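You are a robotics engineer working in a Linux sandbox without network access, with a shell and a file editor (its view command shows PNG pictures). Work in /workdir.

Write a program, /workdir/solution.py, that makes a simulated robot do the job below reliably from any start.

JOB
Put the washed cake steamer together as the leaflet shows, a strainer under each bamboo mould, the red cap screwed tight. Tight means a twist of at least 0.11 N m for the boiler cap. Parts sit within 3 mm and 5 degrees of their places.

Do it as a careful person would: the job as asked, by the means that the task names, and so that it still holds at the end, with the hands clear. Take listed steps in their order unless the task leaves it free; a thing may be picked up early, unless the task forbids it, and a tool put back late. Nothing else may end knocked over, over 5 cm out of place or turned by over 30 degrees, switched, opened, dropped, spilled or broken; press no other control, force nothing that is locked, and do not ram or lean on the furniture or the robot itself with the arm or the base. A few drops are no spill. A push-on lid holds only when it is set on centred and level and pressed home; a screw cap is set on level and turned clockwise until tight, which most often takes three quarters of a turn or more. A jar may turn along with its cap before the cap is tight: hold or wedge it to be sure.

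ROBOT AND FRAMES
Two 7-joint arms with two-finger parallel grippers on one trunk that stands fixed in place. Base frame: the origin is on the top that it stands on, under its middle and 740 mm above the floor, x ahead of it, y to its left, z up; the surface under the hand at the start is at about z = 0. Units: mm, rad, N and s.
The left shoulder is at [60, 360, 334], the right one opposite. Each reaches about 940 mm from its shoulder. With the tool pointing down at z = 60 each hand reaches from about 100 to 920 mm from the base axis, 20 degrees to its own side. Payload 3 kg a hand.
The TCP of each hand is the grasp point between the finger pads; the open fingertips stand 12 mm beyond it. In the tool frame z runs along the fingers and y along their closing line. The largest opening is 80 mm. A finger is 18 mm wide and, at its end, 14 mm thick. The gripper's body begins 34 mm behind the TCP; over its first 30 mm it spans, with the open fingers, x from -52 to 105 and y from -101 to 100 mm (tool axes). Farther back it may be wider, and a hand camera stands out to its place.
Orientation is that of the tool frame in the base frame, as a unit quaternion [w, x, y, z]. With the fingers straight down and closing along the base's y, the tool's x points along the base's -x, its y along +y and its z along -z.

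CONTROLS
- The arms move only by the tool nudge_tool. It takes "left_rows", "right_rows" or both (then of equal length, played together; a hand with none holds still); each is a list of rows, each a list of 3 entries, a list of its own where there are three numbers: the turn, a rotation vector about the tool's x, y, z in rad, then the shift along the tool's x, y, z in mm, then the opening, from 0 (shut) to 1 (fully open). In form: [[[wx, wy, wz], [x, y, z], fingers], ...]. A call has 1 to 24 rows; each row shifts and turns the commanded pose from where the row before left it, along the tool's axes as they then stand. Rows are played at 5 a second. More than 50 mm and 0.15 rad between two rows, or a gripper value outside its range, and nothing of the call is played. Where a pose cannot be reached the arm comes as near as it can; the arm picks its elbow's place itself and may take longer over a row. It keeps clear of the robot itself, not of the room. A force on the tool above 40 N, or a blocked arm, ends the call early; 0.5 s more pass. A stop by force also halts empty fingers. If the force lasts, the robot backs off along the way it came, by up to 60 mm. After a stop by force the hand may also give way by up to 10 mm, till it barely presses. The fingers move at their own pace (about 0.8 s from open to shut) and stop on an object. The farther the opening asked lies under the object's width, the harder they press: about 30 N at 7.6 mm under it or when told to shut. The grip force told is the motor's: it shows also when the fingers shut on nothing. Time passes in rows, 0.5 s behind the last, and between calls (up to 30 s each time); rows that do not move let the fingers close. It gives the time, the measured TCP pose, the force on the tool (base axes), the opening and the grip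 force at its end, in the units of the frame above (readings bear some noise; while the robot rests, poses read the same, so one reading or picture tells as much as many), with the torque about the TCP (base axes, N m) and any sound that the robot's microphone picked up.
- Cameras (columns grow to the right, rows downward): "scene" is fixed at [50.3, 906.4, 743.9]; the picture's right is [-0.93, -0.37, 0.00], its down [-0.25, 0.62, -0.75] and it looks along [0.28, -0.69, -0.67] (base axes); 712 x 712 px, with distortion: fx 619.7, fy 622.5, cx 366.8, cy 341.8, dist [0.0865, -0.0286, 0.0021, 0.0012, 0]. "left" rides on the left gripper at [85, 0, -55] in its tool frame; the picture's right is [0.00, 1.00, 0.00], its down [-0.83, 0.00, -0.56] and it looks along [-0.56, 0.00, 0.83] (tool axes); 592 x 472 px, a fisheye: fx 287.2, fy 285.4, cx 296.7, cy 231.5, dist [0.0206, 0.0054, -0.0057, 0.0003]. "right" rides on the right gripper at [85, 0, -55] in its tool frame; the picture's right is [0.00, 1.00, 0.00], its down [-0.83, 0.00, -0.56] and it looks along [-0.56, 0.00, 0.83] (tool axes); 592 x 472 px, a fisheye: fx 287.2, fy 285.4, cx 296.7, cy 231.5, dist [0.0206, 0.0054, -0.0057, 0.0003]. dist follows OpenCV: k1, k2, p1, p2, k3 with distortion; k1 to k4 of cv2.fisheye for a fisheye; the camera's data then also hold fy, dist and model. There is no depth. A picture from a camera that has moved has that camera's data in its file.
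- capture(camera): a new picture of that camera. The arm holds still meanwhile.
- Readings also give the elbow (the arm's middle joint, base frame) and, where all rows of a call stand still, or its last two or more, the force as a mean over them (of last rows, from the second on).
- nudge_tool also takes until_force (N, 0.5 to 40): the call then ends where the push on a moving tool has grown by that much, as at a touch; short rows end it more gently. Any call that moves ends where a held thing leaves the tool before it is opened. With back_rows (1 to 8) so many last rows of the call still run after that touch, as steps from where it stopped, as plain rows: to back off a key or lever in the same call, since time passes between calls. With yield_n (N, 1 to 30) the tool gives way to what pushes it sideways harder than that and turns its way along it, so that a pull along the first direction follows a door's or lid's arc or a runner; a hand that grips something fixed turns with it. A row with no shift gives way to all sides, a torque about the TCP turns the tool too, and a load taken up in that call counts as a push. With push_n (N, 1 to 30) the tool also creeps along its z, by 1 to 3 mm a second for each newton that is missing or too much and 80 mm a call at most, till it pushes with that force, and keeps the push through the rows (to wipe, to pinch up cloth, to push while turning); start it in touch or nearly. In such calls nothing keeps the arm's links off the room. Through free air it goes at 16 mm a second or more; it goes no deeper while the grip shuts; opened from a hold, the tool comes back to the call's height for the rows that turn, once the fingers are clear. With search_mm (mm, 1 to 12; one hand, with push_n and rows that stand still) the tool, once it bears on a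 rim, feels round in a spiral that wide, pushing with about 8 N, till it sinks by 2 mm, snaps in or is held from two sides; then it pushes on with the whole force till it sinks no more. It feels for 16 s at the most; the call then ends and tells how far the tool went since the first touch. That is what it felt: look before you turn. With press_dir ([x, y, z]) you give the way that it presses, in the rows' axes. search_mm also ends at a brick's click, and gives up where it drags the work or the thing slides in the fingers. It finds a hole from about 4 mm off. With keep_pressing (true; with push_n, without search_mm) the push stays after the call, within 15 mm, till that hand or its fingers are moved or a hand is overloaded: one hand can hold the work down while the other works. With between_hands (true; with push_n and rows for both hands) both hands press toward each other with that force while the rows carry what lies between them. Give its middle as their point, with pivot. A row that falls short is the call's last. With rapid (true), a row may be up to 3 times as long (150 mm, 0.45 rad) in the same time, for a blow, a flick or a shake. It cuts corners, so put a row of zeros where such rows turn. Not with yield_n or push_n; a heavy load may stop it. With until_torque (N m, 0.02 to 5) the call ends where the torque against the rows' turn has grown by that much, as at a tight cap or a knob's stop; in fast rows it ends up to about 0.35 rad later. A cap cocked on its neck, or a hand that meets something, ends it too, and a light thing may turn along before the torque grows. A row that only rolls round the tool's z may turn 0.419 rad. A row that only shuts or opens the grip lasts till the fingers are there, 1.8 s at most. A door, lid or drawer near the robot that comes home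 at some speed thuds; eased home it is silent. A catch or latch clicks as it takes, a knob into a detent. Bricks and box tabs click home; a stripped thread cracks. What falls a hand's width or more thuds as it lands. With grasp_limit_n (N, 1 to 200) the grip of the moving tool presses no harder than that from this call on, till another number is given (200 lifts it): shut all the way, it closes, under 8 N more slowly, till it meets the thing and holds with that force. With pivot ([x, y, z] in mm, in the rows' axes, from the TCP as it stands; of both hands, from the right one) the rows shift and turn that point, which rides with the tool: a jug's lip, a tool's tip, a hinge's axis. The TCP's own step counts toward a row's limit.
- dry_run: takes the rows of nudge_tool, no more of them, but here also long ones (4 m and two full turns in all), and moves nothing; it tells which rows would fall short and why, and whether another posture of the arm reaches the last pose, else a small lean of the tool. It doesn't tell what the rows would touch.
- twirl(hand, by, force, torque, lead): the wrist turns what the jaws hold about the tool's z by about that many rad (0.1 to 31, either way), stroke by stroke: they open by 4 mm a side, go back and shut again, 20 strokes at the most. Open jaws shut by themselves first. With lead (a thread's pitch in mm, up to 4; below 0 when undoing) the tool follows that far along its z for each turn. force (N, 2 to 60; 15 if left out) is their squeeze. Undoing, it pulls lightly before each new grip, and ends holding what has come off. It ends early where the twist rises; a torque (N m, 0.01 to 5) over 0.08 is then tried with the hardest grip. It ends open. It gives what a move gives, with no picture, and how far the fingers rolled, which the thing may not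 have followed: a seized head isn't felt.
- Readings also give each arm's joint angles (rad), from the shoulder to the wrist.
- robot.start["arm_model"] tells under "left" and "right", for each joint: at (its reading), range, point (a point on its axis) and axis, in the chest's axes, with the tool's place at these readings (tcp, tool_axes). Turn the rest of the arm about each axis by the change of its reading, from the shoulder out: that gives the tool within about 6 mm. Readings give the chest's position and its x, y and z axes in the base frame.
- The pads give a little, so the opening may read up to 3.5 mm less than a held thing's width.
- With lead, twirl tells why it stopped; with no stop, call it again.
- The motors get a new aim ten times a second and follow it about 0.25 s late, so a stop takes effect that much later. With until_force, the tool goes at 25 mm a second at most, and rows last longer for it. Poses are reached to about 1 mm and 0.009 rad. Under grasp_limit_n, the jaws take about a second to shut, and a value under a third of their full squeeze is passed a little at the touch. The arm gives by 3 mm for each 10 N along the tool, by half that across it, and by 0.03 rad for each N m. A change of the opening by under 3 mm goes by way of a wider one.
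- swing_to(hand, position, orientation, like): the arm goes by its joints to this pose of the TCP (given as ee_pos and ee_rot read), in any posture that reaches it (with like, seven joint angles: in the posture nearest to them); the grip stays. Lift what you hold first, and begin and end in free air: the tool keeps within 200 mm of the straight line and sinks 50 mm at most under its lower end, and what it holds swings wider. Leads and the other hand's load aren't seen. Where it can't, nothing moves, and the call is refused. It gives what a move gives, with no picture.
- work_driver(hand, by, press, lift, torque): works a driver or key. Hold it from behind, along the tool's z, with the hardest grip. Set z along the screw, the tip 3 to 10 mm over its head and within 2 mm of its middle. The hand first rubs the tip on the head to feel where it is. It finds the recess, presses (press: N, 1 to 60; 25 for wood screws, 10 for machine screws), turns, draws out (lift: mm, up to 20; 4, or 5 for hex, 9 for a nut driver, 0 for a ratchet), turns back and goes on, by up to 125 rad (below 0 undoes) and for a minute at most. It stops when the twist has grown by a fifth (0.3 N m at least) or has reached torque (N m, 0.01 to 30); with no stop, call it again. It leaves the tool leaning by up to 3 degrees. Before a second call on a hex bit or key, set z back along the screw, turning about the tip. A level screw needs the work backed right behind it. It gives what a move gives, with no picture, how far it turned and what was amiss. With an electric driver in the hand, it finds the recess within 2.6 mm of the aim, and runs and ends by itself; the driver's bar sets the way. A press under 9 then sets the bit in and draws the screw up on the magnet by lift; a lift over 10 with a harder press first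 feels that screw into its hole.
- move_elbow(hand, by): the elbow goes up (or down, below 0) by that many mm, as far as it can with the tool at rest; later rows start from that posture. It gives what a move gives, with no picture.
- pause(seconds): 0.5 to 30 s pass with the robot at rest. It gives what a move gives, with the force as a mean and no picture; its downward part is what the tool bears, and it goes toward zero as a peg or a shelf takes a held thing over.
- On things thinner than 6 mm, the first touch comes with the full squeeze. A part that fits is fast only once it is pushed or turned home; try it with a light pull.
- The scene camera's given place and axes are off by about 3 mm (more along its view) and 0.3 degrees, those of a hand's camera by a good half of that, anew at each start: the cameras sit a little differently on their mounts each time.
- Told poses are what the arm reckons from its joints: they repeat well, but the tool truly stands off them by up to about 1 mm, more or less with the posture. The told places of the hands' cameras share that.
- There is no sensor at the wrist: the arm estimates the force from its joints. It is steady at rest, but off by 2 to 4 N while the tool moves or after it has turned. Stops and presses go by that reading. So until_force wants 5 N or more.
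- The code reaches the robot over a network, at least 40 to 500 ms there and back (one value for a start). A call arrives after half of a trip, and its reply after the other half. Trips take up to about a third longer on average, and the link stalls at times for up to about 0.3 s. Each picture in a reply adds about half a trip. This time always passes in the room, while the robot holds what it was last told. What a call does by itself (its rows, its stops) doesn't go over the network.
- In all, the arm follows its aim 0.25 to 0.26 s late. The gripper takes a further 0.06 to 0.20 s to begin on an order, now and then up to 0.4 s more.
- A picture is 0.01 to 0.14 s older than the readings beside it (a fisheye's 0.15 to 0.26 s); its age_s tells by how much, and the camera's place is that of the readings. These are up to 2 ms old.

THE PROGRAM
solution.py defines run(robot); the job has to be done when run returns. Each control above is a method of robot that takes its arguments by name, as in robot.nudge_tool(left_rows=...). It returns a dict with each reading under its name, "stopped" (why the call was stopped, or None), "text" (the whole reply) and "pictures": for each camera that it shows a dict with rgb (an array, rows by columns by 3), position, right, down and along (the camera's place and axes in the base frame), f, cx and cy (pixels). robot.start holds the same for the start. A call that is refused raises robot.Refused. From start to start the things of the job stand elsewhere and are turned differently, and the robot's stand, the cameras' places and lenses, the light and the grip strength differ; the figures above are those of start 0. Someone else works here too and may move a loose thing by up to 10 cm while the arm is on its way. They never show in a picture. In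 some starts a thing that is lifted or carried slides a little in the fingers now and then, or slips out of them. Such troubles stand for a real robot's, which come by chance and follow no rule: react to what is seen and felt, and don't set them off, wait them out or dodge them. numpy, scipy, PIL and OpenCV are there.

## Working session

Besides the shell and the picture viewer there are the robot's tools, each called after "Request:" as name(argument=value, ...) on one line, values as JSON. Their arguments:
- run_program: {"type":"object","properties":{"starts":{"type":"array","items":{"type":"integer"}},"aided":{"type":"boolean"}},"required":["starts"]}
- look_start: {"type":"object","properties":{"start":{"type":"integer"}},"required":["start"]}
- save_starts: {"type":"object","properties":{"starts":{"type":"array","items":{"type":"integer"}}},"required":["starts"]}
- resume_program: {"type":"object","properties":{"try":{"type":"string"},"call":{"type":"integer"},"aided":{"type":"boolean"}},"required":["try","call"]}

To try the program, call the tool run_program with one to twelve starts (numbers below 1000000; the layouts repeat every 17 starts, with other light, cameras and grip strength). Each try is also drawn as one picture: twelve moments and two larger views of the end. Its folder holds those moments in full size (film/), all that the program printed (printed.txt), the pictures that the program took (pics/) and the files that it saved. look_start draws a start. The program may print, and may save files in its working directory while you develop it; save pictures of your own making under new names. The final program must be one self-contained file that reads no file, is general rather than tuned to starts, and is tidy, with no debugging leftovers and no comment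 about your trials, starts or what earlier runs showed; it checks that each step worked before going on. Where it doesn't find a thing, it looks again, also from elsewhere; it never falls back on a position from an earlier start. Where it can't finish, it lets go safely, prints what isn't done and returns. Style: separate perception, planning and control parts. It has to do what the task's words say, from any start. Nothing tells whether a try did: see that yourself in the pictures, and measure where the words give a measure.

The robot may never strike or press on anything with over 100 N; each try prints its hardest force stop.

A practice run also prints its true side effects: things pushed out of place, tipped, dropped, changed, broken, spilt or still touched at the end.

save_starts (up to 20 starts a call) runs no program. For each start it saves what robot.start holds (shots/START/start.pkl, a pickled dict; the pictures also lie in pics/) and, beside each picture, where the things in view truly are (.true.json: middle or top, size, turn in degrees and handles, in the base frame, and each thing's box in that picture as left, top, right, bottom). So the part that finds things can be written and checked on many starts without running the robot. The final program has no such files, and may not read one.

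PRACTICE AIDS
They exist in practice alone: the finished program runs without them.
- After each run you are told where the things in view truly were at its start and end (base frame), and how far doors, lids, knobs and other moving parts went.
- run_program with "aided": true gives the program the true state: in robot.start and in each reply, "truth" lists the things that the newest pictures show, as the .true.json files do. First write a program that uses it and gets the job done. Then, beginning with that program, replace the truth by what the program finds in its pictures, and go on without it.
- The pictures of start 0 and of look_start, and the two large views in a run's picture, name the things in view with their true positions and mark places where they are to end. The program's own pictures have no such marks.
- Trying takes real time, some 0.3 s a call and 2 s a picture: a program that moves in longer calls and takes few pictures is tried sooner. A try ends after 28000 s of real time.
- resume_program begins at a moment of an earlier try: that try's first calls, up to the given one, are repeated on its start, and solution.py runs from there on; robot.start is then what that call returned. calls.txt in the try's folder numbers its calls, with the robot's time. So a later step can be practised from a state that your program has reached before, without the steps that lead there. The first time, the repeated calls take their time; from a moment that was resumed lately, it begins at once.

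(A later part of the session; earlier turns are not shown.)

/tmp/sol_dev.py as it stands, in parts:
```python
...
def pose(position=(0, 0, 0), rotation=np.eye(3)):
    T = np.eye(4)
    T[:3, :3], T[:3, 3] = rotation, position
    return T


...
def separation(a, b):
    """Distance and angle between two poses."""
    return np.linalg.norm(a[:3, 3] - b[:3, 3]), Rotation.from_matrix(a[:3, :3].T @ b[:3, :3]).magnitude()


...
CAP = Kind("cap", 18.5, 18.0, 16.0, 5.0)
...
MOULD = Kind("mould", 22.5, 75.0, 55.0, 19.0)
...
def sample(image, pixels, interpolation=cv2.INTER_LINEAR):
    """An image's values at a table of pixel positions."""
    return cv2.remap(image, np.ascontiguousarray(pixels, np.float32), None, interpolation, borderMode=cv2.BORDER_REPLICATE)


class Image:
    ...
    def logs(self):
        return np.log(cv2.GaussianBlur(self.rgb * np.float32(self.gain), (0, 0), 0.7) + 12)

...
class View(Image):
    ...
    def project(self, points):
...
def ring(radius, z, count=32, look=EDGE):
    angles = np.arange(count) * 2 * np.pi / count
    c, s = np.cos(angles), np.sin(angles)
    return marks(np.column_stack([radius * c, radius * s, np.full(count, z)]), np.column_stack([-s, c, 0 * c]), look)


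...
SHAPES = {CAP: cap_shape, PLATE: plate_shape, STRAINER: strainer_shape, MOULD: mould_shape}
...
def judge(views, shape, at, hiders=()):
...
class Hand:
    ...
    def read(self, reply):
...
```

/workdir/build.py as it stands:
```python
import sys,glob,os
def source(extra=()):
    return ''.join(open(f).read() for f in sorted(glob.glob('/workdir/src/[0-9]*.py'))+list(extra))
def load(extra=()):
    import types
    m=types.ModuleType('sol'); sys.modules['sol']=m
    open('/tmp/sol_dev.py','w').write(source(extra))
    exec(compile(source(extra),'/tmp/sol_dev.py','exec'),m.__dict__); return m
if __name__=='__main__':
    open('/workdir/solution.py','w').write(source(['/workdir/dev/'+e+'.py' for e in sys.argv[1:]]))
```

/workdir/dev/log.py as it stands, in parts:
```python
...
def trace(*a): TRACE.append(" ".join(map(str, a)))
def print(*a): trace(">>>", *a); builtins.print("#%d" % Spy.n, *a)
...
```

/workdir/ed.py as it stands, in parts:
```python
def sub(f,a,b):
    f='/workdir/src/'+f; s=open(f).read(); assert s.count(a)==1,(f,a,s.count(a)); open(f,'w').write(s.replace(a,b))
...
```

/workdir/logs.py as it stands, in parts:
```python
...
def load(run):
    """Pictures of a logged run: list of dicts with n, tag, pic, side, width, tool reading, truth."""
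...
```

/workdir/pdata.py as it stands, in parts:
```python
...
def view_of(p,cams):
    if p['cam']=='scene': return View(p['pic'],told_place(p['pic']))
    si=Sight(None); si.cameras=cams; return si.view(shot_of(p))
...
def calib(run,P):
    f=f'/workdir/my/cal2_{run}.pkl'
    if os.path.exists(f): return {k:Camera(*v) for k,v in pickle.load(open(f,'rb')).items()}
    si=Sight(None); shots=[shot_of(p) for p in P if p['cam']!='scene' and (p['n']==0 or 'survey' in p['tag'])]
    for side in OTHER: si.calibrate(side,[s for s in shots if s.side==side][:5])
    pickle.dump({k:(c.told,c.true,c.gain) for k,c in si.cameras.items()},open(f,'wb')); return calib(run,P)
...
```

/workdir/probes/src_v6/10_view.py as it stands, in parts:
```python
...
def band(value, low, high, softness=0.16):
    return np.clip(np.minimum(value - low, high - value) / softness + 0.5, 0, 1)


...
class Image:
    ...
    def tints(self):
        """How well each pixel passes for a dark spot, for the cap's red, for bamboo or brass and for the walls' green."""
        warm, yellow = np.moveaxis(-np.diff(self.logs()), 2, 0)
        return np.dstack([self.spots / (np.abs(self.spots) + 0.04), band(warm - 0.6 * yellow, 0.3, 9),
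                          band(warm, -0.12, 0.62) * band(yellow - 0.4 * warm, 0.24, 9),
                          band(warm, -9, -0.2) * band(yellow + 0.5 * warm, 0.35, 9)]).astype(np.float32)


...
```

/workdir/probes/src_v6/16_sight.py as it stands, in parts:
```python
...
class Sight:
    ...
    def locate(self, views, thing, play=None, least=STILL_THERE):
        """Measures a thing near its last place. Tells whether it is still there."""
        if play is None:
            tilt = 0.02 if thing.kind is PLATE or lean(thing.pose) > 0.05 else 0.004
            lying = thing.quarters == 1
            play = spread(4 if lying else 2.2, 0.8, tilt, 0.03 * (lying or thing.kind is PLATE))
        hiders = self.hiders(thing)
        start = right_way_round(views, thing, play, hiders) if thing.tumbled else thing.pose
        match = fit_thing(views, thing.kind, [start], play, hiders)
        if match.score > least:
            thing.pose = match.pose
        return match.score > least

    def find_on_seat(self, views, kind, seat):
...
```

View /workdir/my/a.png

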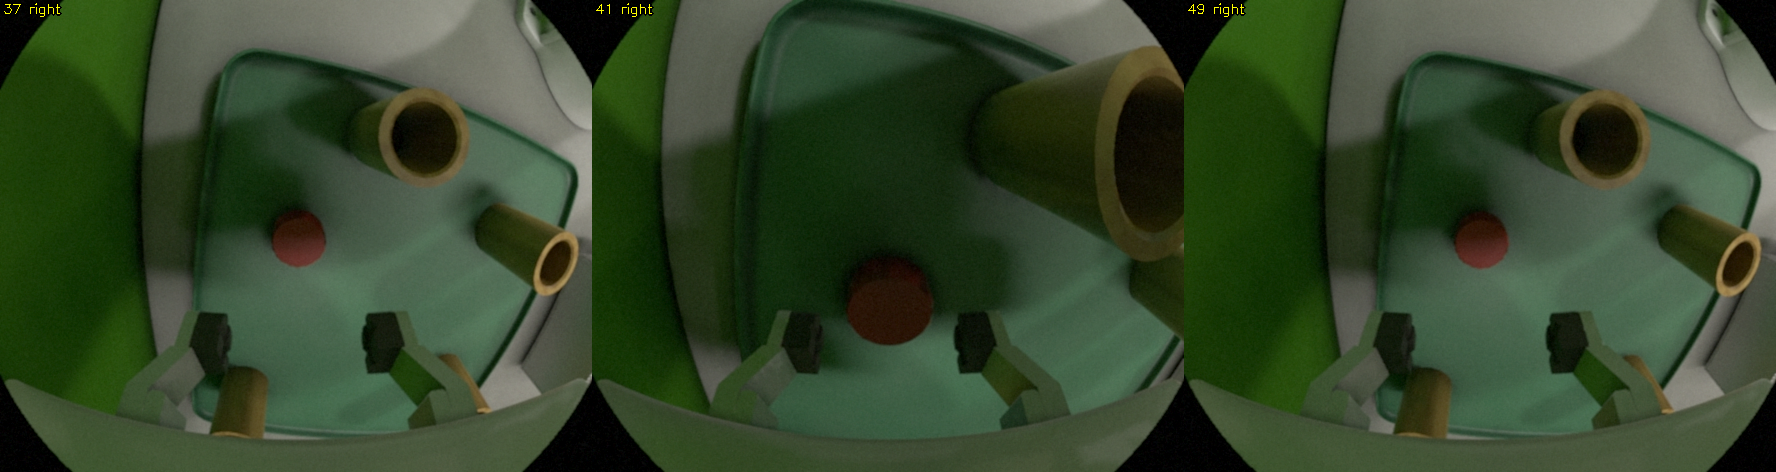

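```bash
cd /workdir; for d in runs/01[5-8]* runs/021*; do [ -f $d/trace.txt ] && grep -E "^ +(locate|locate_seat|locate_plate) " $d/trace.txt | awk -v d=$d '{s=$0; match(s,/ s-?[0-9.]+ /); sc=substr(s,RSTART+2,RLENGTH-3)+0; match(s,/ v[0-9.]+ /); v=substr(s,RSTART+2,RLENGTH-3)+0; if (sc>0.12 && sc<0.53 && v>0.5) print sc, substr(d,6), s}'; done | sort -n | sed 's/  */ /g' | cut -c1-150
```

```text
0.13 016_start74 locate cap [332.3 -76.6 105.3] lean 3.4 moved [-2.9 -3. -6.2] e0.22 c0.00 v1.00 s0.13 err [ -8.8 153.9 91.3] (true tilt 90)
0.13 018_start84 locate cap [ 137.3 -492.1 1.1] lean 0.2 moved [ 1.8 -3. 0. ] e0.22 c0.00 v1.00 s0.13 
0.14 016_start71 locate cap [338.2 -70.5 114.2] lean 5.5 moved [3.1 3. 2.7] e0.23 c0.00 v0.90 s0.14 err [-139.4 172.2 100.1] (true tilt 90)
0.16 016_start70 locate cap [ 333.8 -180. 111.2] lean 1.4 moved [-0.6 -4.9 -0.3] e0.27 c0.00 v1.00 s0.16 err [-31.3 -10.2 102.2] (true tilt 180)
0.17 016_start70 locate cap [ 330.2 -173. 110.7] lean 5.2 moved [-4.2 2.1 -0.8] e0.28 c0.00 v1.00 s0.17 err [-35.5 -2.6 101.7] (true tilt 180)
0.17 016_start70 locate cap [ 334.2 -178.5 104.3] lean 2.3 moved [-0.2 -3.4 -7.2] e0.28 c0.00 v1.00 s0.17 err [-22.7 99.2 100.2] (true tilt 180)
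0.17 016_start70 locate cap [ 334.7 -177.7 106.2] lean 1.9 moved [ 0.3 -2.5 -5.3] e0.29 c0.00 v1.00 s0.17 err [-30.2 -8. 97.2] (true tilt 180)
0.17 016_start70 locate cap [ 336.9 -173.8 105.5] lean 2.1 moved [ 2.5 1.3 -6. ] e0.29 c0.00 v1.00 s0.17 err [-27.8 -3.6 96.5] (true tilt 180)
0.17 016_start74 locate cap [335.1 -77.5 103.6] lean 3.6 moved [-0.1 -3.8 -7.9] e0.29 c0.00 v1.00 s0.17 err [ -5.6 153.1 89.6] (true tilt 90)
0.18 016_start70 locate cap [ 333.7 -172.5 111.1] lean 2.8 moved [-0.7 2.6 -0.4] e0.30 c0.00 v1.00 s0.18 err [-30.8 -2.5 102.1] (true tilt 180)
0.18 016_start70 locate cap [ 334.7 -178.7 111.1] lean 2.2 moved [ 0.2 -3.6 -0.4] e0.30 c0.00 v1.00 s0.18 err [-30. -8.8 102.1] (true tilt 180)
0.18 016_start70 locate cap [ 335.9 -177.3 105.2] lean 1.5 moved [ 1.4 -2.2 -6.3] e0.30 c0.00 v1.00 s0.18 err [-28.9 -7.4 96.2] (true tilt 180)
0.18 016_start70 locate cap [ 336.7 -173.1 105.8] lean 2.0 moved [ 2.3 2. -5.7] e0.29 c0.00 v0.87 s0.18 err [-28. -3.1 96.8] (true tilt 180)
0.19 016_start70 locate cap [ 331.8 -162.8 109.2] lean 1.2 moved [-3.3 1.7 -0.7] e0.32 c0.00 v1.00 s0.19 err [-33.3 7.3 100.2] (true tilt 180)
0.19 016_start73 locate strainer [381. 118. 94.2] lean 4.5 moved [ 3.5 2.3 -8.2] e0.19 c0.19 v0.69 s0.19 err [ -28.8 -214.2 89.6] (true tilt 180)
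0.19 016_start76 locate cap [331.9 -78.7 104.5] lean 1.5 moved [-3.4 -3.9 -7. ] e0.32 c0.00 v1.00 s0.19 err [-95.2 127. 100.5] (true tilt 180)
0.2 016_start70 locate cap [ 333.8 -178.9 104.2] lean 1.4 moved [-0.6 -3.8 -7.3] e0.33 c0.00 v1.00 s0.20 err [-87.1 148.9 100.2] (true tilt 180)
0.21 016_start70 locate cap [ 338.5 -178.8 105.4] lean 0.9 moved [ 4. -3.7 -6.1] e0.35 c0.00 v1.00 s0.21 err [-26.4 -8.8 96.4] (true tilt 180)
0.22 016_start70 locate cap [ 334.4 -179.3 106.4] lean 1.3 moved [ 0. -4.2 -5.1] e0.37 c0.00 v1.00 s0.22 err [-30.6 -9.6 97.3] (true tilt 180)
0.22 016_start70 locate cap [ 334.7 -179.2 106.3] lean 1.7 moved [ 0.3 -4.1 -5.2] e0.37 c0.00 v1.00 s0.22 err [-30.4 -9.5 97.3] (true tilt 180)
0.22 016_start73 locate mould [382.8 116.5 100.3] lean 1.5 moved [ 5.2 0.7 -2.1] e0.37 c0.00 v0.76 s0.22 err [ -17.1 -158.9 110.8] (true tilt 90)
0.22 016_start76 locate cap [333.7 -79. 104.2] lean 2.1 moved [-1.5 -4.2 -7.3] e0.36 c0.00 v1.00 s0.22 err [-24. 120.8 100.2] (true tilt 180)
0.23 016_start70 locate cap [ 336.6 -171.2 108.8] lean 3.9 moved [ 2.2 3.9 -2.7] e0.39 c0.00 v1.00 s0.23 err [-28.1 -0.6 99.8] (true tilt 180)
0.23 016_start73 locate strainer [295.5 117.2 100.7] lean 1.2 moved [ 1.9 -0.2 -1.7] e0.23 c0.23 v0.71 s0.23 err [141.4 111.2 100.2] (true tilt 0)
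0.23 016_start74 locate strainer [288.4 121.1 97.4] lean 3.8 moved [-2.8 2.9 -4.4] e0.40 c-0.02 v1.00 s0.23 err [-87.5 4.7 -3.1] (true tilt 0)
0.24 016_start70 locate cap [ 336.7 -174.9 114.2] lean 2.1 moved [2.3 0.3 2.7] e0.40 c0.00 v1.00 s0.24 err [-28. -4.7 105.2] (true tilt 180)
0.25 016_start74 locate strainer [293.8 121. 102.4] lean 3.5 moved [2.6 2.8 0.5] e0.25 c0.25 v0.86 s0.25 err [142. 5.5 101.9] (true tilt 0)
0.25 016_start74 locate strainer [293.8 121.2 102.4] lean 3.0 moved [2.6 3. 0.5] e0.25 c0.25 v0.86 s0.25 err [-81.8 3.8 1.9] (true tilt 0)
0.26 016_start74 locate strainer [291.9 119.8 95.6] lean 0.6 moved [ 0.7 1.7 -6.3] e0.19 c0.36 v1.00 s0.26 err [139.8 4.8 95.1] (true tilt 0)
0.26 016_start74 locate strainer [292.2 119.4 95.3] lean 0.3 moved [ 0.9 1.3 -6.5] e0.20 c0.36 v1.00 s0.26 err [-83.8 2.4 -5.2] (true tilt 0)
0.26 016_start74 locate strainer [293.6 120.8 102. ] lean 2.5 moved [2.4 2.6 0.2] e0.26 c0.26 v0.86 s0.26 err [-82.1 3.5 1.5] (true tilt 0)
0.27 017_start78 locate strainer [292.6 460.4 3.8] lean 0.1 moved [ 5.7 4.4 -0. ] e0.25 c0.30 v1.00 s0.27 
0.28 016_start74 locate strainer [287.2 115. 98.7] lean 3.5 moved [-4. -3.1 -3.1] e0.28 c0.28 v0.63 s0.28 err [134.9 -0.4 98.2] (true tilt 0)
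0.28 016_start74 locate strainer [290. 1.9 96.2] lean 1.3 moved [ 0.1 -0.2 -5.9] e0.23 c0.36 v1.00 s0.28 err [ 137.9 -112.9 95.7] (true tilt 0)
0.29 016_start74 locate strainer [293.9 120.6 92.9] lean 5.2 moved [ 2.7 2.4 -9. ] e0.29 c0.29 v0.60 s0.29 err [-81.5 4.2 -7.7] (true tilt 0)
0.29 016_start74 locate strainer [371.2 -3. 93.3] lean 3.0 moved [-2.8 -4.3 -9. ] e0.29 c0.29 v0.75 s0.29 err [ 219.2 -118.5 92.8] (true tilt 0)
0.29 016_start74 locate strainer [371.3 1. 98.8] lean 2.9 moved [-2.6 -0.2 -3.5] e0.26 c0.35 v1.00 s0.29 err [ 218.9 -113.8 98.3] (true tilt 0)
0.29 016_start74 locate strainer [378.2 0.6 94.5] lean 3.5 moved [ 4.3 -0.7 -7.8] e0.30 c0.27 v0.93 s0.29 err [ 226.7 -114.7 94. ] (true tilt 0)
0.29 016_start74 locate strainer [419.1 342.5 3.7] lean 2.7 moved [-0.2 0.5 -0.4] e0.37 c0.17 v1.00 s0.29 err [ 0.1 -1.1 -0.8] (true tilt 180)
0.31 016_start74 locate strainer [286. 0.7 93.4] lean 3.6 moved [-3.9 -1.5 -8.6] e0.31 c0.31 v0.60 s0.31 err [ 133.7 -114.8 92.9] (true tilt 0)
0.31 016_start74 locate strainer [404.2 351. 20. ] lean 89.4 moved [ 3.7 11.1 -0. ] e0.31 c0.31 v1.00 s0.31 err [-0.3 -9. 0.1] (true tilt 90)
0.32 016_start74 locate strainer [295.6 120.6 93.3] lean 4.7 moved [ 4.3 2.4 -8.6] e0.32 c0.32 v0.61 s0.32 err [144. 6.2 92.7] (true tilt 0)
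0.33 016_start74 locate strainer [289.4 119.5 101.9] lean 1.3 moved [-1.9 1.4 0.1] e0.33 c0.33 v0.53 s0.33 err [137.2 4.4 101.4] (true tilt 0)
0.33 016_start74 locate strainer [371.1 118.7 93.1] lean 4.3 moved [-4.1 1.5 -9. ] e0.33 c0.33 v0.67 s0.33 err [218.6 4.2 92.6] (true tilt 0)
0.35 021_start96 locate cap [ 273.5 -610. 4.2] lean 0.1 moved [-0.1 0.2 0.2] e0.47 c0.18 v1.00 s0.35 
0.36 016_start74 locate strainer [286.5 4.1 92.6] lean 3.4 moved [-3.4 2. -9.5] e0.57 c0.05 v0.85 s0.36 err [ 134.1 -110.5 92.1] (true tilt 0)
0.37 016_start74 locate strainer [380.3 120.2 95.3] lean 2.2 moved [ 5.1 3. -6.8] e0.40 c0.33 v1.00 s0.37 err [228.6 5.1 94.8] (true tilt 0)
0.37 016_start74 locate strainer [388.9 338.2 19.8] lean 90.4 moved [-11.9 -1.3 -0.2] e0.37 c0.37 v1.00 s0.37 err [-2.6 -0.8 5.8] (true tilt 180)
0.38 016_start74 locate strainer [287.5 -1.2 92.8] lean 4.9 moved [-2.4 -3.4 -9.3] e0.38 c0.38 v0.79 s0.38 err [ 135.2 -116.9 92.2] (true tilt 0)
0.38 016_start74 locate strainer [288.4 120.2 102.4] lean 1.2 moved [-2.8 2. 0.5] e0.38 c0.38 v0.53 s0.38 err [-87.8 3. 1.9] (true tilt 0)
0.38 016_start74 locate strainer [294.4 119.5 91.8] lean 2.5 moved [ 3.2 1.3 -10. ] e0.38 c0.38 v0.76 s0.38 err [142.8 4.5 91.3] (true tilt 0)
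0.38 016_start74 locate strainer [370.9 4.2 92.1] lean 3.0 moved [ -3. 2.9 -10.2] e0.38 c0.38 v0.75 s0.38 err [ 218.6 -110.4 91.6] (true tilt 0)
0.38 016_start74 locate strainer [373.2 120.7 93.2] lean 1.4 moved [-2. 3.5 -9. ] e0.38 c0.38 v0.78 s0.38 err [221.5 5.7 92.7] (true tilt 0)
0.4 016_start74 locate strainer [373.3 4.7 92.8] lean 2.2 moved [-0.6 3.5 -9.5] e0.40 c0.40 v0.76 s0.40 err [ 221. -110.5 92.3] (true tilt 0)
0.4 021_start96 locate cap [ 273.3 -610. 3.8] lean 0.1 moved [ 0.3 0.2 -0.3] e0.47 c0.29 v1.00 s0.40 
0.41 016_start74 locate strainer [287.9 -2.7 95.8] lean 2.2 moved [-2. -4.9 -6.3] e0.41 c0.41 v0.90 s0.41 err [ 136. -118.1 95.3] (true tilt 0)
0.41 016_start74 locate strainer [294.8 120.1 91.4] lean 4.6 moved [ 3.5 1.9 -10.5] e0.41 c0.41 v0.76 s0.41 err [143.2 5.7 90.8] (true tilt 0)
0.41 016_start74 locate strainer [378.1 120.2 92.1] lean 2.6 moved [ 2.9 2.9 -10. ] e0.41 c0.41 v0.76 s0.41 err [226.3 5.5 91.6] (true tilt 0)
0.41 016_start74 locate strainer [378.2 120. 92.3] lean 3.9 moved [ 3. 2.7 -9.8] e0.41 c0.41 v0.77 s0.41 err [ -40.6 -223.4 87.8] (true tilt 180)
0.42 016_start74 locate strainer [294.1 120.2 91.3] lean 3.4 moved [ 2.9 2. -10.6] e0.42 c0.42 v0.76 s0.42 err [142.5 5.5 90.7] (true tilt 0)
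0.42 016_start74 locate strainer [294.4 120.3 91.4] lean 4.5 moved [ 3.2 2.1 -10.4] e0.42 c0.42 v0.77 s0.42 err [-81.1 3.9 -9.1] (true tilt 0)
0.42 016_start74 locate strainer [371.4 -1.6 92.8] lean 4.4 moved [-2.5 -2.9 -9.6] e0.42 c0.42 v0.78 s0.42 err [ 219. -117.3 92.2] (true tilt 0)
0.43 016_start74 locate strainer [294.3 120.7 91.1] lean 3.8 moved [ 3.1 2.5 -10.8] e0.43 c0.43 v0.76 s0.43 err [-81.3 4.2 -9.4] (true tilt 0)
0.43 017_start78 locate cap [ 246.6 -408. 4. ] lean 0.3 moved [-0.4 0.2 -0. ] e0.61 c0.17 v1.00 s0.43 
0.44 021_start95 locate cap [ 245.4 -408.8 4.2] lean 0.1 moved [0.7 0.4 0.7] e0.62 c0.16 v1.00 s0.44 
0.45 016_start74 locate strainer [372.6 120.6 93. ] lean 4.9 moved [-2.6 3.4 -9.1] e0.45 c0.45 v0.79 s0.45 err [ -9.7 -218.7 88.5] (true tilt 180)
0.45 016_start74 locate strainer [373.1 4.8 92.2] lean 3.6 moved [ -0.8 3.6 -10.2] e0.45 c0.45 v0.77 s0.45 err [ 221. -109.6 91.7] (true tilt 0)
0.45 016_start74 locate strainer [419.3 342. 4.1] lean 2.8 moved [ 0.3 0.3 -0.3] e0.61 c0.21 v1.00 s0.45 err [ 0.4 -1.5 -0.4] (true tilt 180)
0.46 016_start74 locate strainer [292. 5.7 92.5] lean 2.1 moved [ 2.1 3.5 -9.5] e0.46 c0.46 v0.77 s0.46 err [ 140.1 -109. 92. ] (true tilt 0)
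0.47 016_start74 locate strainer [371.4 113.2 94. ] lean 1.5 moved [-3.8 -4. -8.1] e0.47 c0.47 v1.00 s0.47 err [219.4 -1.6 93.5] (true tilt 0)
0.47 018_start85 locate mould [ 347.3 -401.9 3.1] lean 0.3 moved [-0.5 0.3 -0.1] e0.73 c0.09 v1.00 s0.47 
0.49 016_start74 locate strainer [419.4 344.6 22.6] lean 179.2 moved [-1.8 -1.3 -2.8] e0.49 c0.49 v1.00 s0.49 err [ 0.5 0.6 -0.9] (true tilt 180)
0.5 018_start89 locate mould [-18.9 210.7 24. ] lean 89.2 moved [-3.8 3.8 -0.2] e0.34 c0.74 v1.00 s0.50 
0.52 016_start73 locate strainer [404.5 321.2 20.3] lean 90.3 moved [ 7.9 -1.5 0.3] e0.52 c0.52 v1.00 s0.52 err [2.1 1. 1.3] (true tilt 90)
```

```bash
cd /workdir; export OMP_NUM_THREADS=1 OPENBLAS_NUM_THREADS=1; cat pdata.py | head -50; cat > q5.py <<'EOF'
from pdata import *
import re,glob,os
np.set_printoptions(precision=2,suppress=True,linewidth=200)
res={}
for d in sorted(glob.glob('runs/01[78]*')+glob.glob('runs/021*')):
    run=d[5:]; st,P=logs.load(run); byn={p['n']:p for p in P if p['cam']!='scene'}; cams=calib(st,P); n=0
    for l in open(d+'/trace.txt'):
        m=re.match(r'  #(\d+) ',l)
        if m: n=int(m[1])
        m=re.match(r' +locate (cap|mould|nozzle plate) \[(.*?)\].* v([\d.]+) s([\d.]+)',l)
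        if m and n in byn and float(m[4])>0.34 and float(m[3])>0.8:
            at=np.array(m[2].split(),float); v=view_of(cams,byn[n])
            pts={'cap':ring(12,18,16),'mould':ring(20.2,75,16),'nozzle plate':ring(6,44,16)}[m[1]][:,:3]+at
            px=v.project(pts)[None]; w,y=(-np.diff(np.median(sample(v.logs(),px)[0],0)))
            res.setdefault(m[1],[]).append((w,y))
            if m[1]=='mould':
                w,y=(-np.diff(np.median(sample(v.logs(),v.project(ring(12,70,16)[:,:3]+at)[None])[0],0))); res.setdefault('bore',[]).append((w,y))
img=np.full((600,700,3),255,np.uint8)
for (k,v),c in zip(res.items(),[(0,0,255),(60,60,60),(0,180,220),(255,0,0)]):
    v=np.array(v); print(k,c,len(v))
    for a in (0.6,0.45,0.3): print('  ',a,np.percentile(v[:,0]-a*v[:,1],[0,2,10,50,90,98,100]))
EOF
python3 q5.py
```

```text
"""Logged pictures with truth, for offline perception work."""
import build,logs,glob,pickle,numpy as np,cv2,time,sys
S=build.load(); globals().update({k:v for k,v in S.__dict__.items() if not k.startswith('__')})
np.set_printoptions(precision=2,suppress=True,linewidth=200)
KINDS={"boiler cap":CAP,"nozzle plate":PLATE,"steam strainer":STRAINER,"bamboo mould":MOULD}
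RUNS=[r[5:] for r in sorted(glob.glob('runs/01[23]*')) if '47' not in r]
def tool_of(r,side):
    w,x,y,z=r[side+'_ee_rot']; return pose(r[side+'_ee_pos'],Rotation.from_quat([x,y,z,w]).as_matrix())
def shot_of(p): return Shot(p['cam'],p['pic'],tool_of(p['reading'],p['cam']),p['reading'][p['cam']+'_width'],[])
def view_of(p,cams):
    if p['cam']=='scene': return View(p['pic'],told_place(p['pic']))
    si=Sight(None); si.cameras=cams; return si.view(shot_of(p))
def true_pose(t,kind): return pose([t['centre'][0],t['centre'][1],(t['centre'][2]-kind.height/2+(t['foot_top_z'][0]+t['foot_top_z'][1]-kind.height)/1)/3 if False else (t['foot_top_z'][0]+t['foot_top_z'][1]-kind.height)/2],turn_z(np.radians(t['yaw'])))
def draw(view,shape,at,hiders=(),scale=3,box=None,im=None,pad=15):
    o=Outline(view,shape,at,hiders); px=o.pixels(at)
    if box is None:
        c=px.mean(0) if len(px) else view.middle; h=max(np.abs(px-c).max()+pad if len(px) else 200,30); box=(c[0]-h,c[1]-h,2*h)
    s=300/box[2] if scale==3 else scale; n=int(box[2]*s)
    g=np.stack(np.meshgrid(np.arange(n),np.arange(n)),-1)/s+box[:2]
    im=sample((255*(view.rgb/255)**0.7).astype(np.uint8),g,cv2.INTER_CUBIC)
    for q,l in zip(px,o.looks): cv2.circle(im,tuple(np.int32((q-box[:2])*s*8)),8,[(0,255,255),(255,255,0),(0,0,255),(255,0,255)][l],-1,cv2.LINE_AA,3)
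    return im
import os
def calib(run,P):
    f=f'/workdir/my/cal2_{run}.pkl'
    if os.path.exists(f): return {k:Camera(*v) for k,v in pickle.load(open(f,'rb')).items()}
    si=Sight(None); shots=[shot_of(p) for p in P if p['cam']!='scene' and (p['n']==0 or 'survey' in p['tag'])]
    for side in OTHER: si.calibrate(side,[s for s in shots if s.side==side][:5])
    pickle.dump({k:(c.told,c.true,c.gain) for k,c in si.cameras.items()},open(f,'wb')); return calib(run,P)
def true_scene(p):
    """things (not held), held thing, boiler, trays, leaflet"""
    sc=Scene(np.array([0,0,1000.]),[np.array([60,360,334.]),np.array([60,-360,334.])]); held=None
    for t in p['truth']:
        c,y=t['centre'],np.radians(t['yaw'])
        if 'steamer boiler' in t['name']: sc.boiler=pose([c[0],c[1],0],turn_z(y))
        elif 'leaflet' in t['name']: sc.leaflet=pose([c[0],c[1],0],turn_z(y+np.pi/2))@pose([-96.5,0,0])
        elif 'tray' in t['name']: sc.trays.append(pose([c[0],c[1],0],turn_z(y+np.pi/2)))
        elif t['name'] in KINDS:
            k=KINDS[t['name']]; th=Thing(k,true_pose(t,k)); th.t=t
            if p['cam']!='scene' and p['reading'][p['cam']+'_gripper_force']>5 and np.linalg.norm(tool_of(p['reading'],p['cam'])[:3,3]-th.pose[:3,3]-k.grip*UP)<33 and p['reading'][p['cam']+'_width']>20: held=th
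            else: sc.things.append(th)
    return sc,held
def true_hiders(sc,held,without=None):
    H=[s for t in sc.things+([held] if held else []) if t is not without for s in solids_of(t)]
    if sc.boiler is not None and without!='boiler': H+=[Solid(sc.boiler,BOILER_HALF-1,0,BOILER_RIM-1.5)]
    return HTraceback (most recent call last):
  File "/workdir/q5.py", line 6, in <module>
    run=d[5:]; st,P=logs.load(run); byn={p['n']:p for p in P if p['cam']!='scene'}; cams=calib(st,P); n=0
                                                                                         ~~~~~^^^^^^
  File "/workdir/pdata.py", line 29, in calib
    pickle.dump({k:(c.told,c.true,c.gain) for k,c in si.cameras.items()},open(f,'wb')); return calib(run,P)
                                                                         ~~~~^^^^^^^^
OSError: [Errno 36] File name too long: "/workdir/my/cal2_{'stopped': None, 'text': 'time: 0.0\\nleft_ee_pos: [517.4, 42.0, 349.6]\\nleft_ee_rot: [0.0, 0.0, 1.0, 0.0]\\nleft_wrist_force: [0.0, 0.0, 0.0]\\nleft_ft_torque: [0.0, 0.0, 0.0]\\nleft_width: 80.0\\nleft_gripper_force: 0.0\\nleft_joint angles: [0.489, 0.016, 0.12, 2.004, -0.002, 1.122, 0.609]\\nleft_elbow: [132.1, 310.8, 648.9]\\nright_ee_pos: [405.7, -385.2, 360.0]\\nright_ee_rot: [-0.001, -0.001, 1.0, 0.0]\\nright_wrist_force: [0.0, 0.0, 0.0]\\nright_ft_torque: [0.0, 0.0, 0.0]\\nright_width: 80.0\\nright_gripper_force: 0.0\\nright_joint angles: [-0.058, -0.658, -0.014, 2.613, -0.01, 1.187, -0.066]\\nright_elbow: [-68.0, -354.0, 633.9]\\nchest position: [0.1, 0.1, 334.0]\\nchest axes: [[1.0, 0.0004, 0.0], [-0.0004, 1.0, 0.0], [0.0, 0.0, 1.0]]\\nhead pan, tilt: [0.028, 1.127]', 'time': 0.0, 'left_ee_pos': [517.4, 42.0, 349.6], 'left_ee_rot': [0.0, 0.0, 1.0, 0.0], 'left_wrist_force': [0.0, 0.0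, 0.0], 'left_ft_torque': [0.0, 0.0, 0.0], 'left_width': 80.0, 'left_gripper_force': 0.0, 'left_joint angles': [0.489, 0.016, 0.12, 2.004, -0.002, 1.122, 0.609], 'left_elbow': [132.1, 310.8, 648.9], 'right_ee_pos': [405.7, -385.2, 360.0], 'right_ee_rot': [-0.001, -0.001, 1.0, 0.0], 'right_wrist_force': [0.0, 0.0, 0.0], 'right_ft_torque': [0.0, 0.0, 0.0], 'right_width': 80.0, 'right_gripper_force': 0.0, 'right_joint angles': [-0.058, -0.658, -0.014, 2.613, -0.01, 1.187, -0.066], 'right_elbow': [-68.0, -354.0, 633.9], 'chest position': [0.1, 0.1, 334.0], 'chest axes': [[1.0, 0.0004, 0.0], [-0.0004, 1.0, 0.0], [0.0, 0.0, 1.0]], 'head pan, tilt': [0.028, 1.127], 'pictures': {'scene': {'position': array([-98.9,   1.7, 891.4]), 'right': array([ 0.03, -1.  ,  0.  ]), 'down': array([-0.9 , -0.03, -0.43]), 'along': array([ 0.43,  0.01, -0.9 ]), 'f': 351.3, 'cx': 366.8, 'cy': 341.8, 'fy': 352.8, 'dist': array([ 0.09, -0.03,  0.  ,  0.  ,  0.  ]), 'model': 'radial', 'age_s': 0.041, 'rgb': array([137,  80,  78, ...,  66,  96, 130], shape=(775690,), dtype=uint8)}, 'right': {'position': array([ 320. , -385. ,  414.5]), 'right': array([-0.,  1.,  0.]), 'down': array([0.83, 0.  , 0.56]), 'along': array([ 0.56,  0.  , -0.83]), 'f': 287.2, 'cx': 296.7, 'cy': 231.5, 'fy': 285.4, 'dist': array([ 0.02,  0.01, -0.01,  0.  ]), 'model': 'fisheye', 'age_s': 0.233, 'rgb': array([137,  80,  78, ...,  66,  96, 130], shape=(338262,), dtype=uint8)}, 'left': {'position': array([433.4,  42. , 404.5]), 'right': array([-0.,  1.,  0.]), 'down': array([0.83, 0.  , 0.56]), 'along': array([ 0.56,  0.  , -0.83]), 'f': 287.2, 'cx': 296.7, 'cy': 231.5, 'fy': 285.4, 'dist': array([ 0.02,  0.01, -0.01,  0.  ]), 'model': 'fisheye', 'age_s': 0.2, 'rgb': array([137,  80,  78, ...,  66,  96, 130], shape=(412474,), dtype=uint8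)}}, 'arm_model': {'left': {'at': [0.48904, 0.01536, 0.11973, 2.00364, -0.00227, 1.12294, 0.60895], 'range': [[-2.86234, 2.86234], [-1.72788, 1.72788], [-2.86234, 2.86234], [0.10472, 3.03687], [-2.86234, 2.86234], [-0.57596, 3.12414], [-3.64774, 2.07694]], 'point': [[60.0, 360.0, 0.0], [60.0, 360.0, 0.0], [64.3, 357.7, 316.0], [132.0, 310.5, 314.7], [445.1, 92.1, 222.7], [445.1, 92.1, 222.7], [517.3, 41.7, 115.7]], 'axis': [[0.0, 0.0, -1.0], [0.4697, 0.8828, 0.0], [-0.0136, 0.0073, -0.9999], [0.5717, 0.8204, -0.0018], [-0.7389, 0.5159, 0.4333], [0.5725, 0.8199, 0.0001], [0.0002, -0.0003, 1.0]], 'slides': [False, False, False, False, False, False, False], 'tcp': [517.3, 41.8, 15.7], 'tool_axes': [[-1.0, 0.0007, 0.0002], [0.0007, 1.0, 0.0003], [-0.0002, 0.0003, -1.0]]}, 'right': {'at': [-0.05672, -0.65834, -0.01449, 2.61346, -0.00995, 1.18752, -0.06562], 'range': [[-2.86234, 2.86234], [-1.72788, 1.72788], [-2.86234, 2.86234], [0.10472, 3.03687], [-2.86234, 2.86234], [-0.57596, 3.12414], [-3.64774, 2.07694]], 'point': [[60.0, -360.0, 0.0], [60.0, -360.0, 0.0], [-133.0, -349.0, 250.0], [-68.0, -353.9, 300.5], [318.1, -379.7, 233.0], [318.1, -379.7, 233.0], [405.8, -385.4, 125.9]], 'axis': [[0.0, 0.0, 1.0], [0.0567, 0.9984, 0.0], [-0.6108, 0.0347, 0.791], [0.0681, 0.9976, 0.0089], [0.9251, -0.0599, -0.3749], [0.0644, 0.9979, -0.0004], [-0.0009, -0.0004, -1.0]], 'slides': [False, False, False, False, False, False, False], 'tcp': [405.7, -385.4, 25.9], 'tool_axes': [[-1.0, -0.0012, 0.0009], [-0.0012, 1.0, -0.0004], [-0.0009, -0.0004, -1.0]]}}}.pkl"
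```

```bash
cd /workdir; export OMP_NUM_THREADS=1 OPENBLAS_NUM_THREADS=1; sed -i 's/calib(st,P)/calib(run,P)/; s/view_of(cams,byn\[n\])/view_of(byn[n],cams)/' q5.py; python3 q5.py 2>&1 | tail -20 | cut -c1-300
```

```text
cap (0, 0, 255) 139
   0.6 [-0.12  0.25  0.52  0.86  0.95  0.98  1.01]
   0.45 [-0.    0.32  0.56  0.9   0.98  1.    1.03]
   0.3 [0.11 0.36 0.57 0.94 1.   1.02 1.05]
nozzle plate (60, 60, 60) 72
   0.6 [-0.29 -0.26 -0.21  0.05  0.12  0.16  0.16]
   0.45 [-0.21 -0.18 -0.14  0.1   0.15  0.18  0.18]
   0.3 [-0.12 -0.11 -0.08  0.14  0.19  0.2   0.2 ]
mould (0, 180, 220) 348
   0.6 [-0.67 -0.45 -0.25 -0.09 -0.01  0.04  0.15]
   0.45 [-0.54 -0.34 -0.15 -0.02  0.03  0.07  0.16]
   0.3 [-0.4  -0.23 -0.06  0.04  0.08  0.1   0.17]
bore (255, 0, 0) 348
   0.6 [-0.6  -0.45 -0.25 -0.11 -0.01  0.03  0.06]
   0.45 [-0.52 -0.36 -0.16 -0.03  0.04  0.07  0.1 ]
   0.3 [-0.43 -0.28 -0.07  0.04  0.09  0.13  0.18]
```

```bash
cd /workdir; export OMP_NUM_THREADS=1 OPENBLAS_NUM_THREADS=1; python3 - <<'EOF'
from ed import *
sub('10_view.py','band(warm - 0.6 * yellow, 0.3, 9)','band(warm - 0.3 * yellow, 0.26, 9)')
s=open('q5.py').read()
s=s.replace("            res.setdefault(m[1],[]).append((w,y))\n","""            res.setdefault(m[1],[]).append((w,y))
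            if m[1]=='cap' and w-0.3*y<0.6 or m[1]=='mould' and (y-0.4*w<0.3 or w<-0.08):
                k={'cap':CAP,'mould':MOULD}[m[1]]; j=judge([v],SHAPES[k],pose(at)); print(run,n,m[1],'w%.2f y%.2f'%(w,y),'was',m[4],'now e%.2f c%.2f s%.2f'%(j.edges,j.colours,j.score))
""")
open('q5.py','w').write(s)
EOF
python3 q5.py 2>&1 | head -70 | cut -c1-200
```

```text
017_start78 24 cap w0.39 y0.75 was 0.43 now e0.58 c0.23 s0.44
017_start78 42 cap w0.59 y-0.01 was 0.81 now e0.69 c0.89 s0.77
017_start78 44 cap w0.56 y-0.03 was 0.80 now e0.65 c0.93 s0.76
017_start78 46 cap w0.56 y-0.03 was 0.81 now e0.66 c0.93 s0.77
017_start78 261 mould w0.19 y0.33 was 0.63 now e0.86 c0.26 s0.62
017_start78 265 mould w0.15 y0.13 was 0.60 now e0.87 c0.20 s0.60
017_start78 284 mould w0.19 y0.36 was 0.86 now e0.90 c0.71 s0.82
017_start78 318 mould w0.05 y0.31 was 0.74 now e0.73 c0.54 s0.65
017_start78 344 mould w0.16 y0.34 was 0.62 now e0.78 c0.29 s0.59
017_start79 24 cap w0.67 y0.37 was 0.76 now e0.78 c0.76 s0.77
017_start79 28 cap w0.54 y0.32 was 0.67 now e0.73 c0.76 s0.74
017_start79 272 mould w0.17 y0.33 was 0.69 now e0.74 c0.61 s0.69
017_start79 299 mould w0.18 y0.32 was 0.73 now e0.89 c0.44 s0.71
017_start80 338 mould w0.18 y0.35 was 0.81 now e0.44 c0.46 s0.44
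017_start80 347 mould w0.14 y0.32 was 0.60 now e0.65 c0.21 s0.47
017_start80 395 mould w0.14 y0.29 was 0.80 now e0.61 c0.69 s0.64
017_start80 402 mould w0.11 y0.11 was 0.59 now e0.30 c0.48 s0.37
017_start81 221 mould w0.14 y0.34 was 0.75 now e0.66 c0.62 s0.65
017_start81 225 mould w0.11 y0.12 was 0.66 now e0.72 c0.38 s0.58
017_start81 271 mould w0.19 y0.36 was 0.78 now e0.77 c0.60 s0.70
017_start81 299 mould w0.16 y0.35 was 0.72 now e0.84 c0.51 s0.71
017_start81 326 mould w0.16 y0.21 was 0.65 now e0.86 c0.13 s0.56
017_start81 332 mould w0.15 y0.36 was 0.60 now e0.79 c0.32 s0.60
017_start83 220 mould w0.14 y0.26 was 0.63 now e0.81 c0.38 s0.64
017_start83 238 mould w0.19 y0.31 was 0.72 now e0.86 c0.63 s0.77
017_start83 240 mould w0.14 y0.32 was 0.67 now e0.76 c0.38 s0.61
017_start83 244 mould w0.10 y0.13 was 0.57 now e0.77 c0.16 s0.53
017_start83 294 mould w0.14 y0.28 was 0.62 now e0.80 c0.28 s0.60
018_start82 25 cap w0.52 y0.36 was 0.64 now e0.76 c0.69 s0.73
018_start82 324 mould w0.16 y0.28 was 0.72 now e0.85 c0.37 s0.66
018_start82 330 mould w0.17 y0.33 was 0.62 now e0.80 c0.33 s0.61
018_start84 39 mould w0.17 y0.31 was 0.81 now e0.94 c0.44 s0.74
018_start84 250 mould w0.15 y0.32 was 0.73 now e0.85 c0.55 s0.73
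018_start84 254 mould w0.11 y0.11 was 0.69 now e0.89 c0.39 s0.69
018_start84 352 mould w0.18 y0.37 was 0.79 now e0.84 c0.51 s0.71
018_start84 360 mould w0.18 y0.36 was 0.76 now e0.91 c0.61 s0.79
018_start85 226 mould w0.17 y0.35 was 0.59 now e0.74 c0.37 s0.59
018_start85 230 mould w0.12 y0.22 was 0.47 now e0.74 c0.09 s0.48
018_start85 303 mould w0.17 y0.37 was 0.63 now e0.75 c0.44 s0.62
018_start86 256 mould w0.18 y0.35 was 0.83 now e0.77 c0.67 s0.73
018_start86 316 mould w0.18 y0.34 was 0.57 now e0.64 c0.35 s0.52
018_start87 287 mould w0.18 y0.28 was 0.63 now e0.78 c0.41 s0.63
018_start87 291 mould w0.11 y0.10 was 0.65 now e0.86 c0.34 s0.65
018_start87 318 mould w0.19 y0.33 was 0.60 now e0.74 c0.32 s0.57
018_start89 204 mould w0.14 y0.30 was 0.57 now e0.82 c0.21 s0.58
018_start89 224 mould w0.16 y0.27 was 0.64 now e0.84 c0.35 s0.64
018_start89 228 mould w0.14 y0.15 was 0.60 now e0.88 c0.19 s0.60
018_start89 247 mould w0.19 y0.35 was 0.72 now e0.91 c0.46 s0.73
018_start89 273 mould w0.14 y0.34 was 0.82 now e0.80 c0.58 s0.71
018_start89 313 mould w0.02 y0.16 was 0.50 now e0.20 c0.19 s0.19
018_start89 316 mould w0.03 y0.20 was 0.53 now e0.17 c0.16 s0.17
018_start89 318 mould w0.01 y0.20 was 0.55 now e0.18 c0.20 s0.19
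018_start89 321 mould w0.16 y0.25 was 0.73 now e0.18 c0.31 s0.23
018_start89 324 mould w0.13 y0.27 was 0.79 now e0.20 c0.32 s0.25
018_start89 326 mould w0.13 y0.27 was 0.79 now e0.19 c0.32 s0.25
018_start89 336 mould w0.13 y0.35 was 0.82 now e0.22 c0.35 s0.27
018_start89 347 mould w0.11 y0.23 was 0.79 now e0.15 c0.31 s0.22
018_start89 350 mould w0.16 y0.19 was 0.79 now e0.19 c0.26 s0.22
018_start89 353 mould w0.20 y0.26 was 0.79 now e0.22 c0.39 s0.28
018_start89 356 mould w0.14 y0.33 was 0.81 now e0.21 c0.34 s0.26
018_start89 364 mould w0.15 y0.30 was 0.80 now e0.20 c0.34 s0.25
018_start89 367 mould w0.19 y0.08 was 0.71 now e0.04 c0.36 s0.17
018_start89 370 mould w0.12 y0.34 was 0.82 now e0.23 c0.38 s0.29
018_start89 373 mould w0.12 y0.33 was 0.83 now e0.21 c0.37 s0.27
018_start89 376 mould w0.12 y0.32 was 0.82 now e0.20 c0.36 s0.27
018_start89 378 mould w0.13 y0.32 was 0.83 now e0.20 c0.36 s0.27
018_start89 381 mould w0.12 y0.35 was 0.83 now e0.20 c0.37 s0.27
018_start89 384 mould w0.13 y0.22 was 0.80 now e0.18 c0.28 s0.22
018_start89 387 mould w0.14 y0.31 was 0.82 now e0.21 c0.36 s0.27
018_start89 390 mould w0.13 y0.32 was 0.83 now e0.21 c0.36 s0.27
```

```bash
cd /workdir; python3 - <<'EOF'
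from ed import *
sub('16_sight.py','''        if match.score > least:
            thing.pose = match.pose
        return match.score > least
''','''        unmoved = separation(match.pose, start)[0] < 2.5      # then its edges will do, for a shadow dulls the colours
        there = max(match.score, match.edges * unmoved) > least
        if there:
            thing.pose = match.pose
        return there
''')
EOF
python3 build.py log
```

```text
(no output)
```

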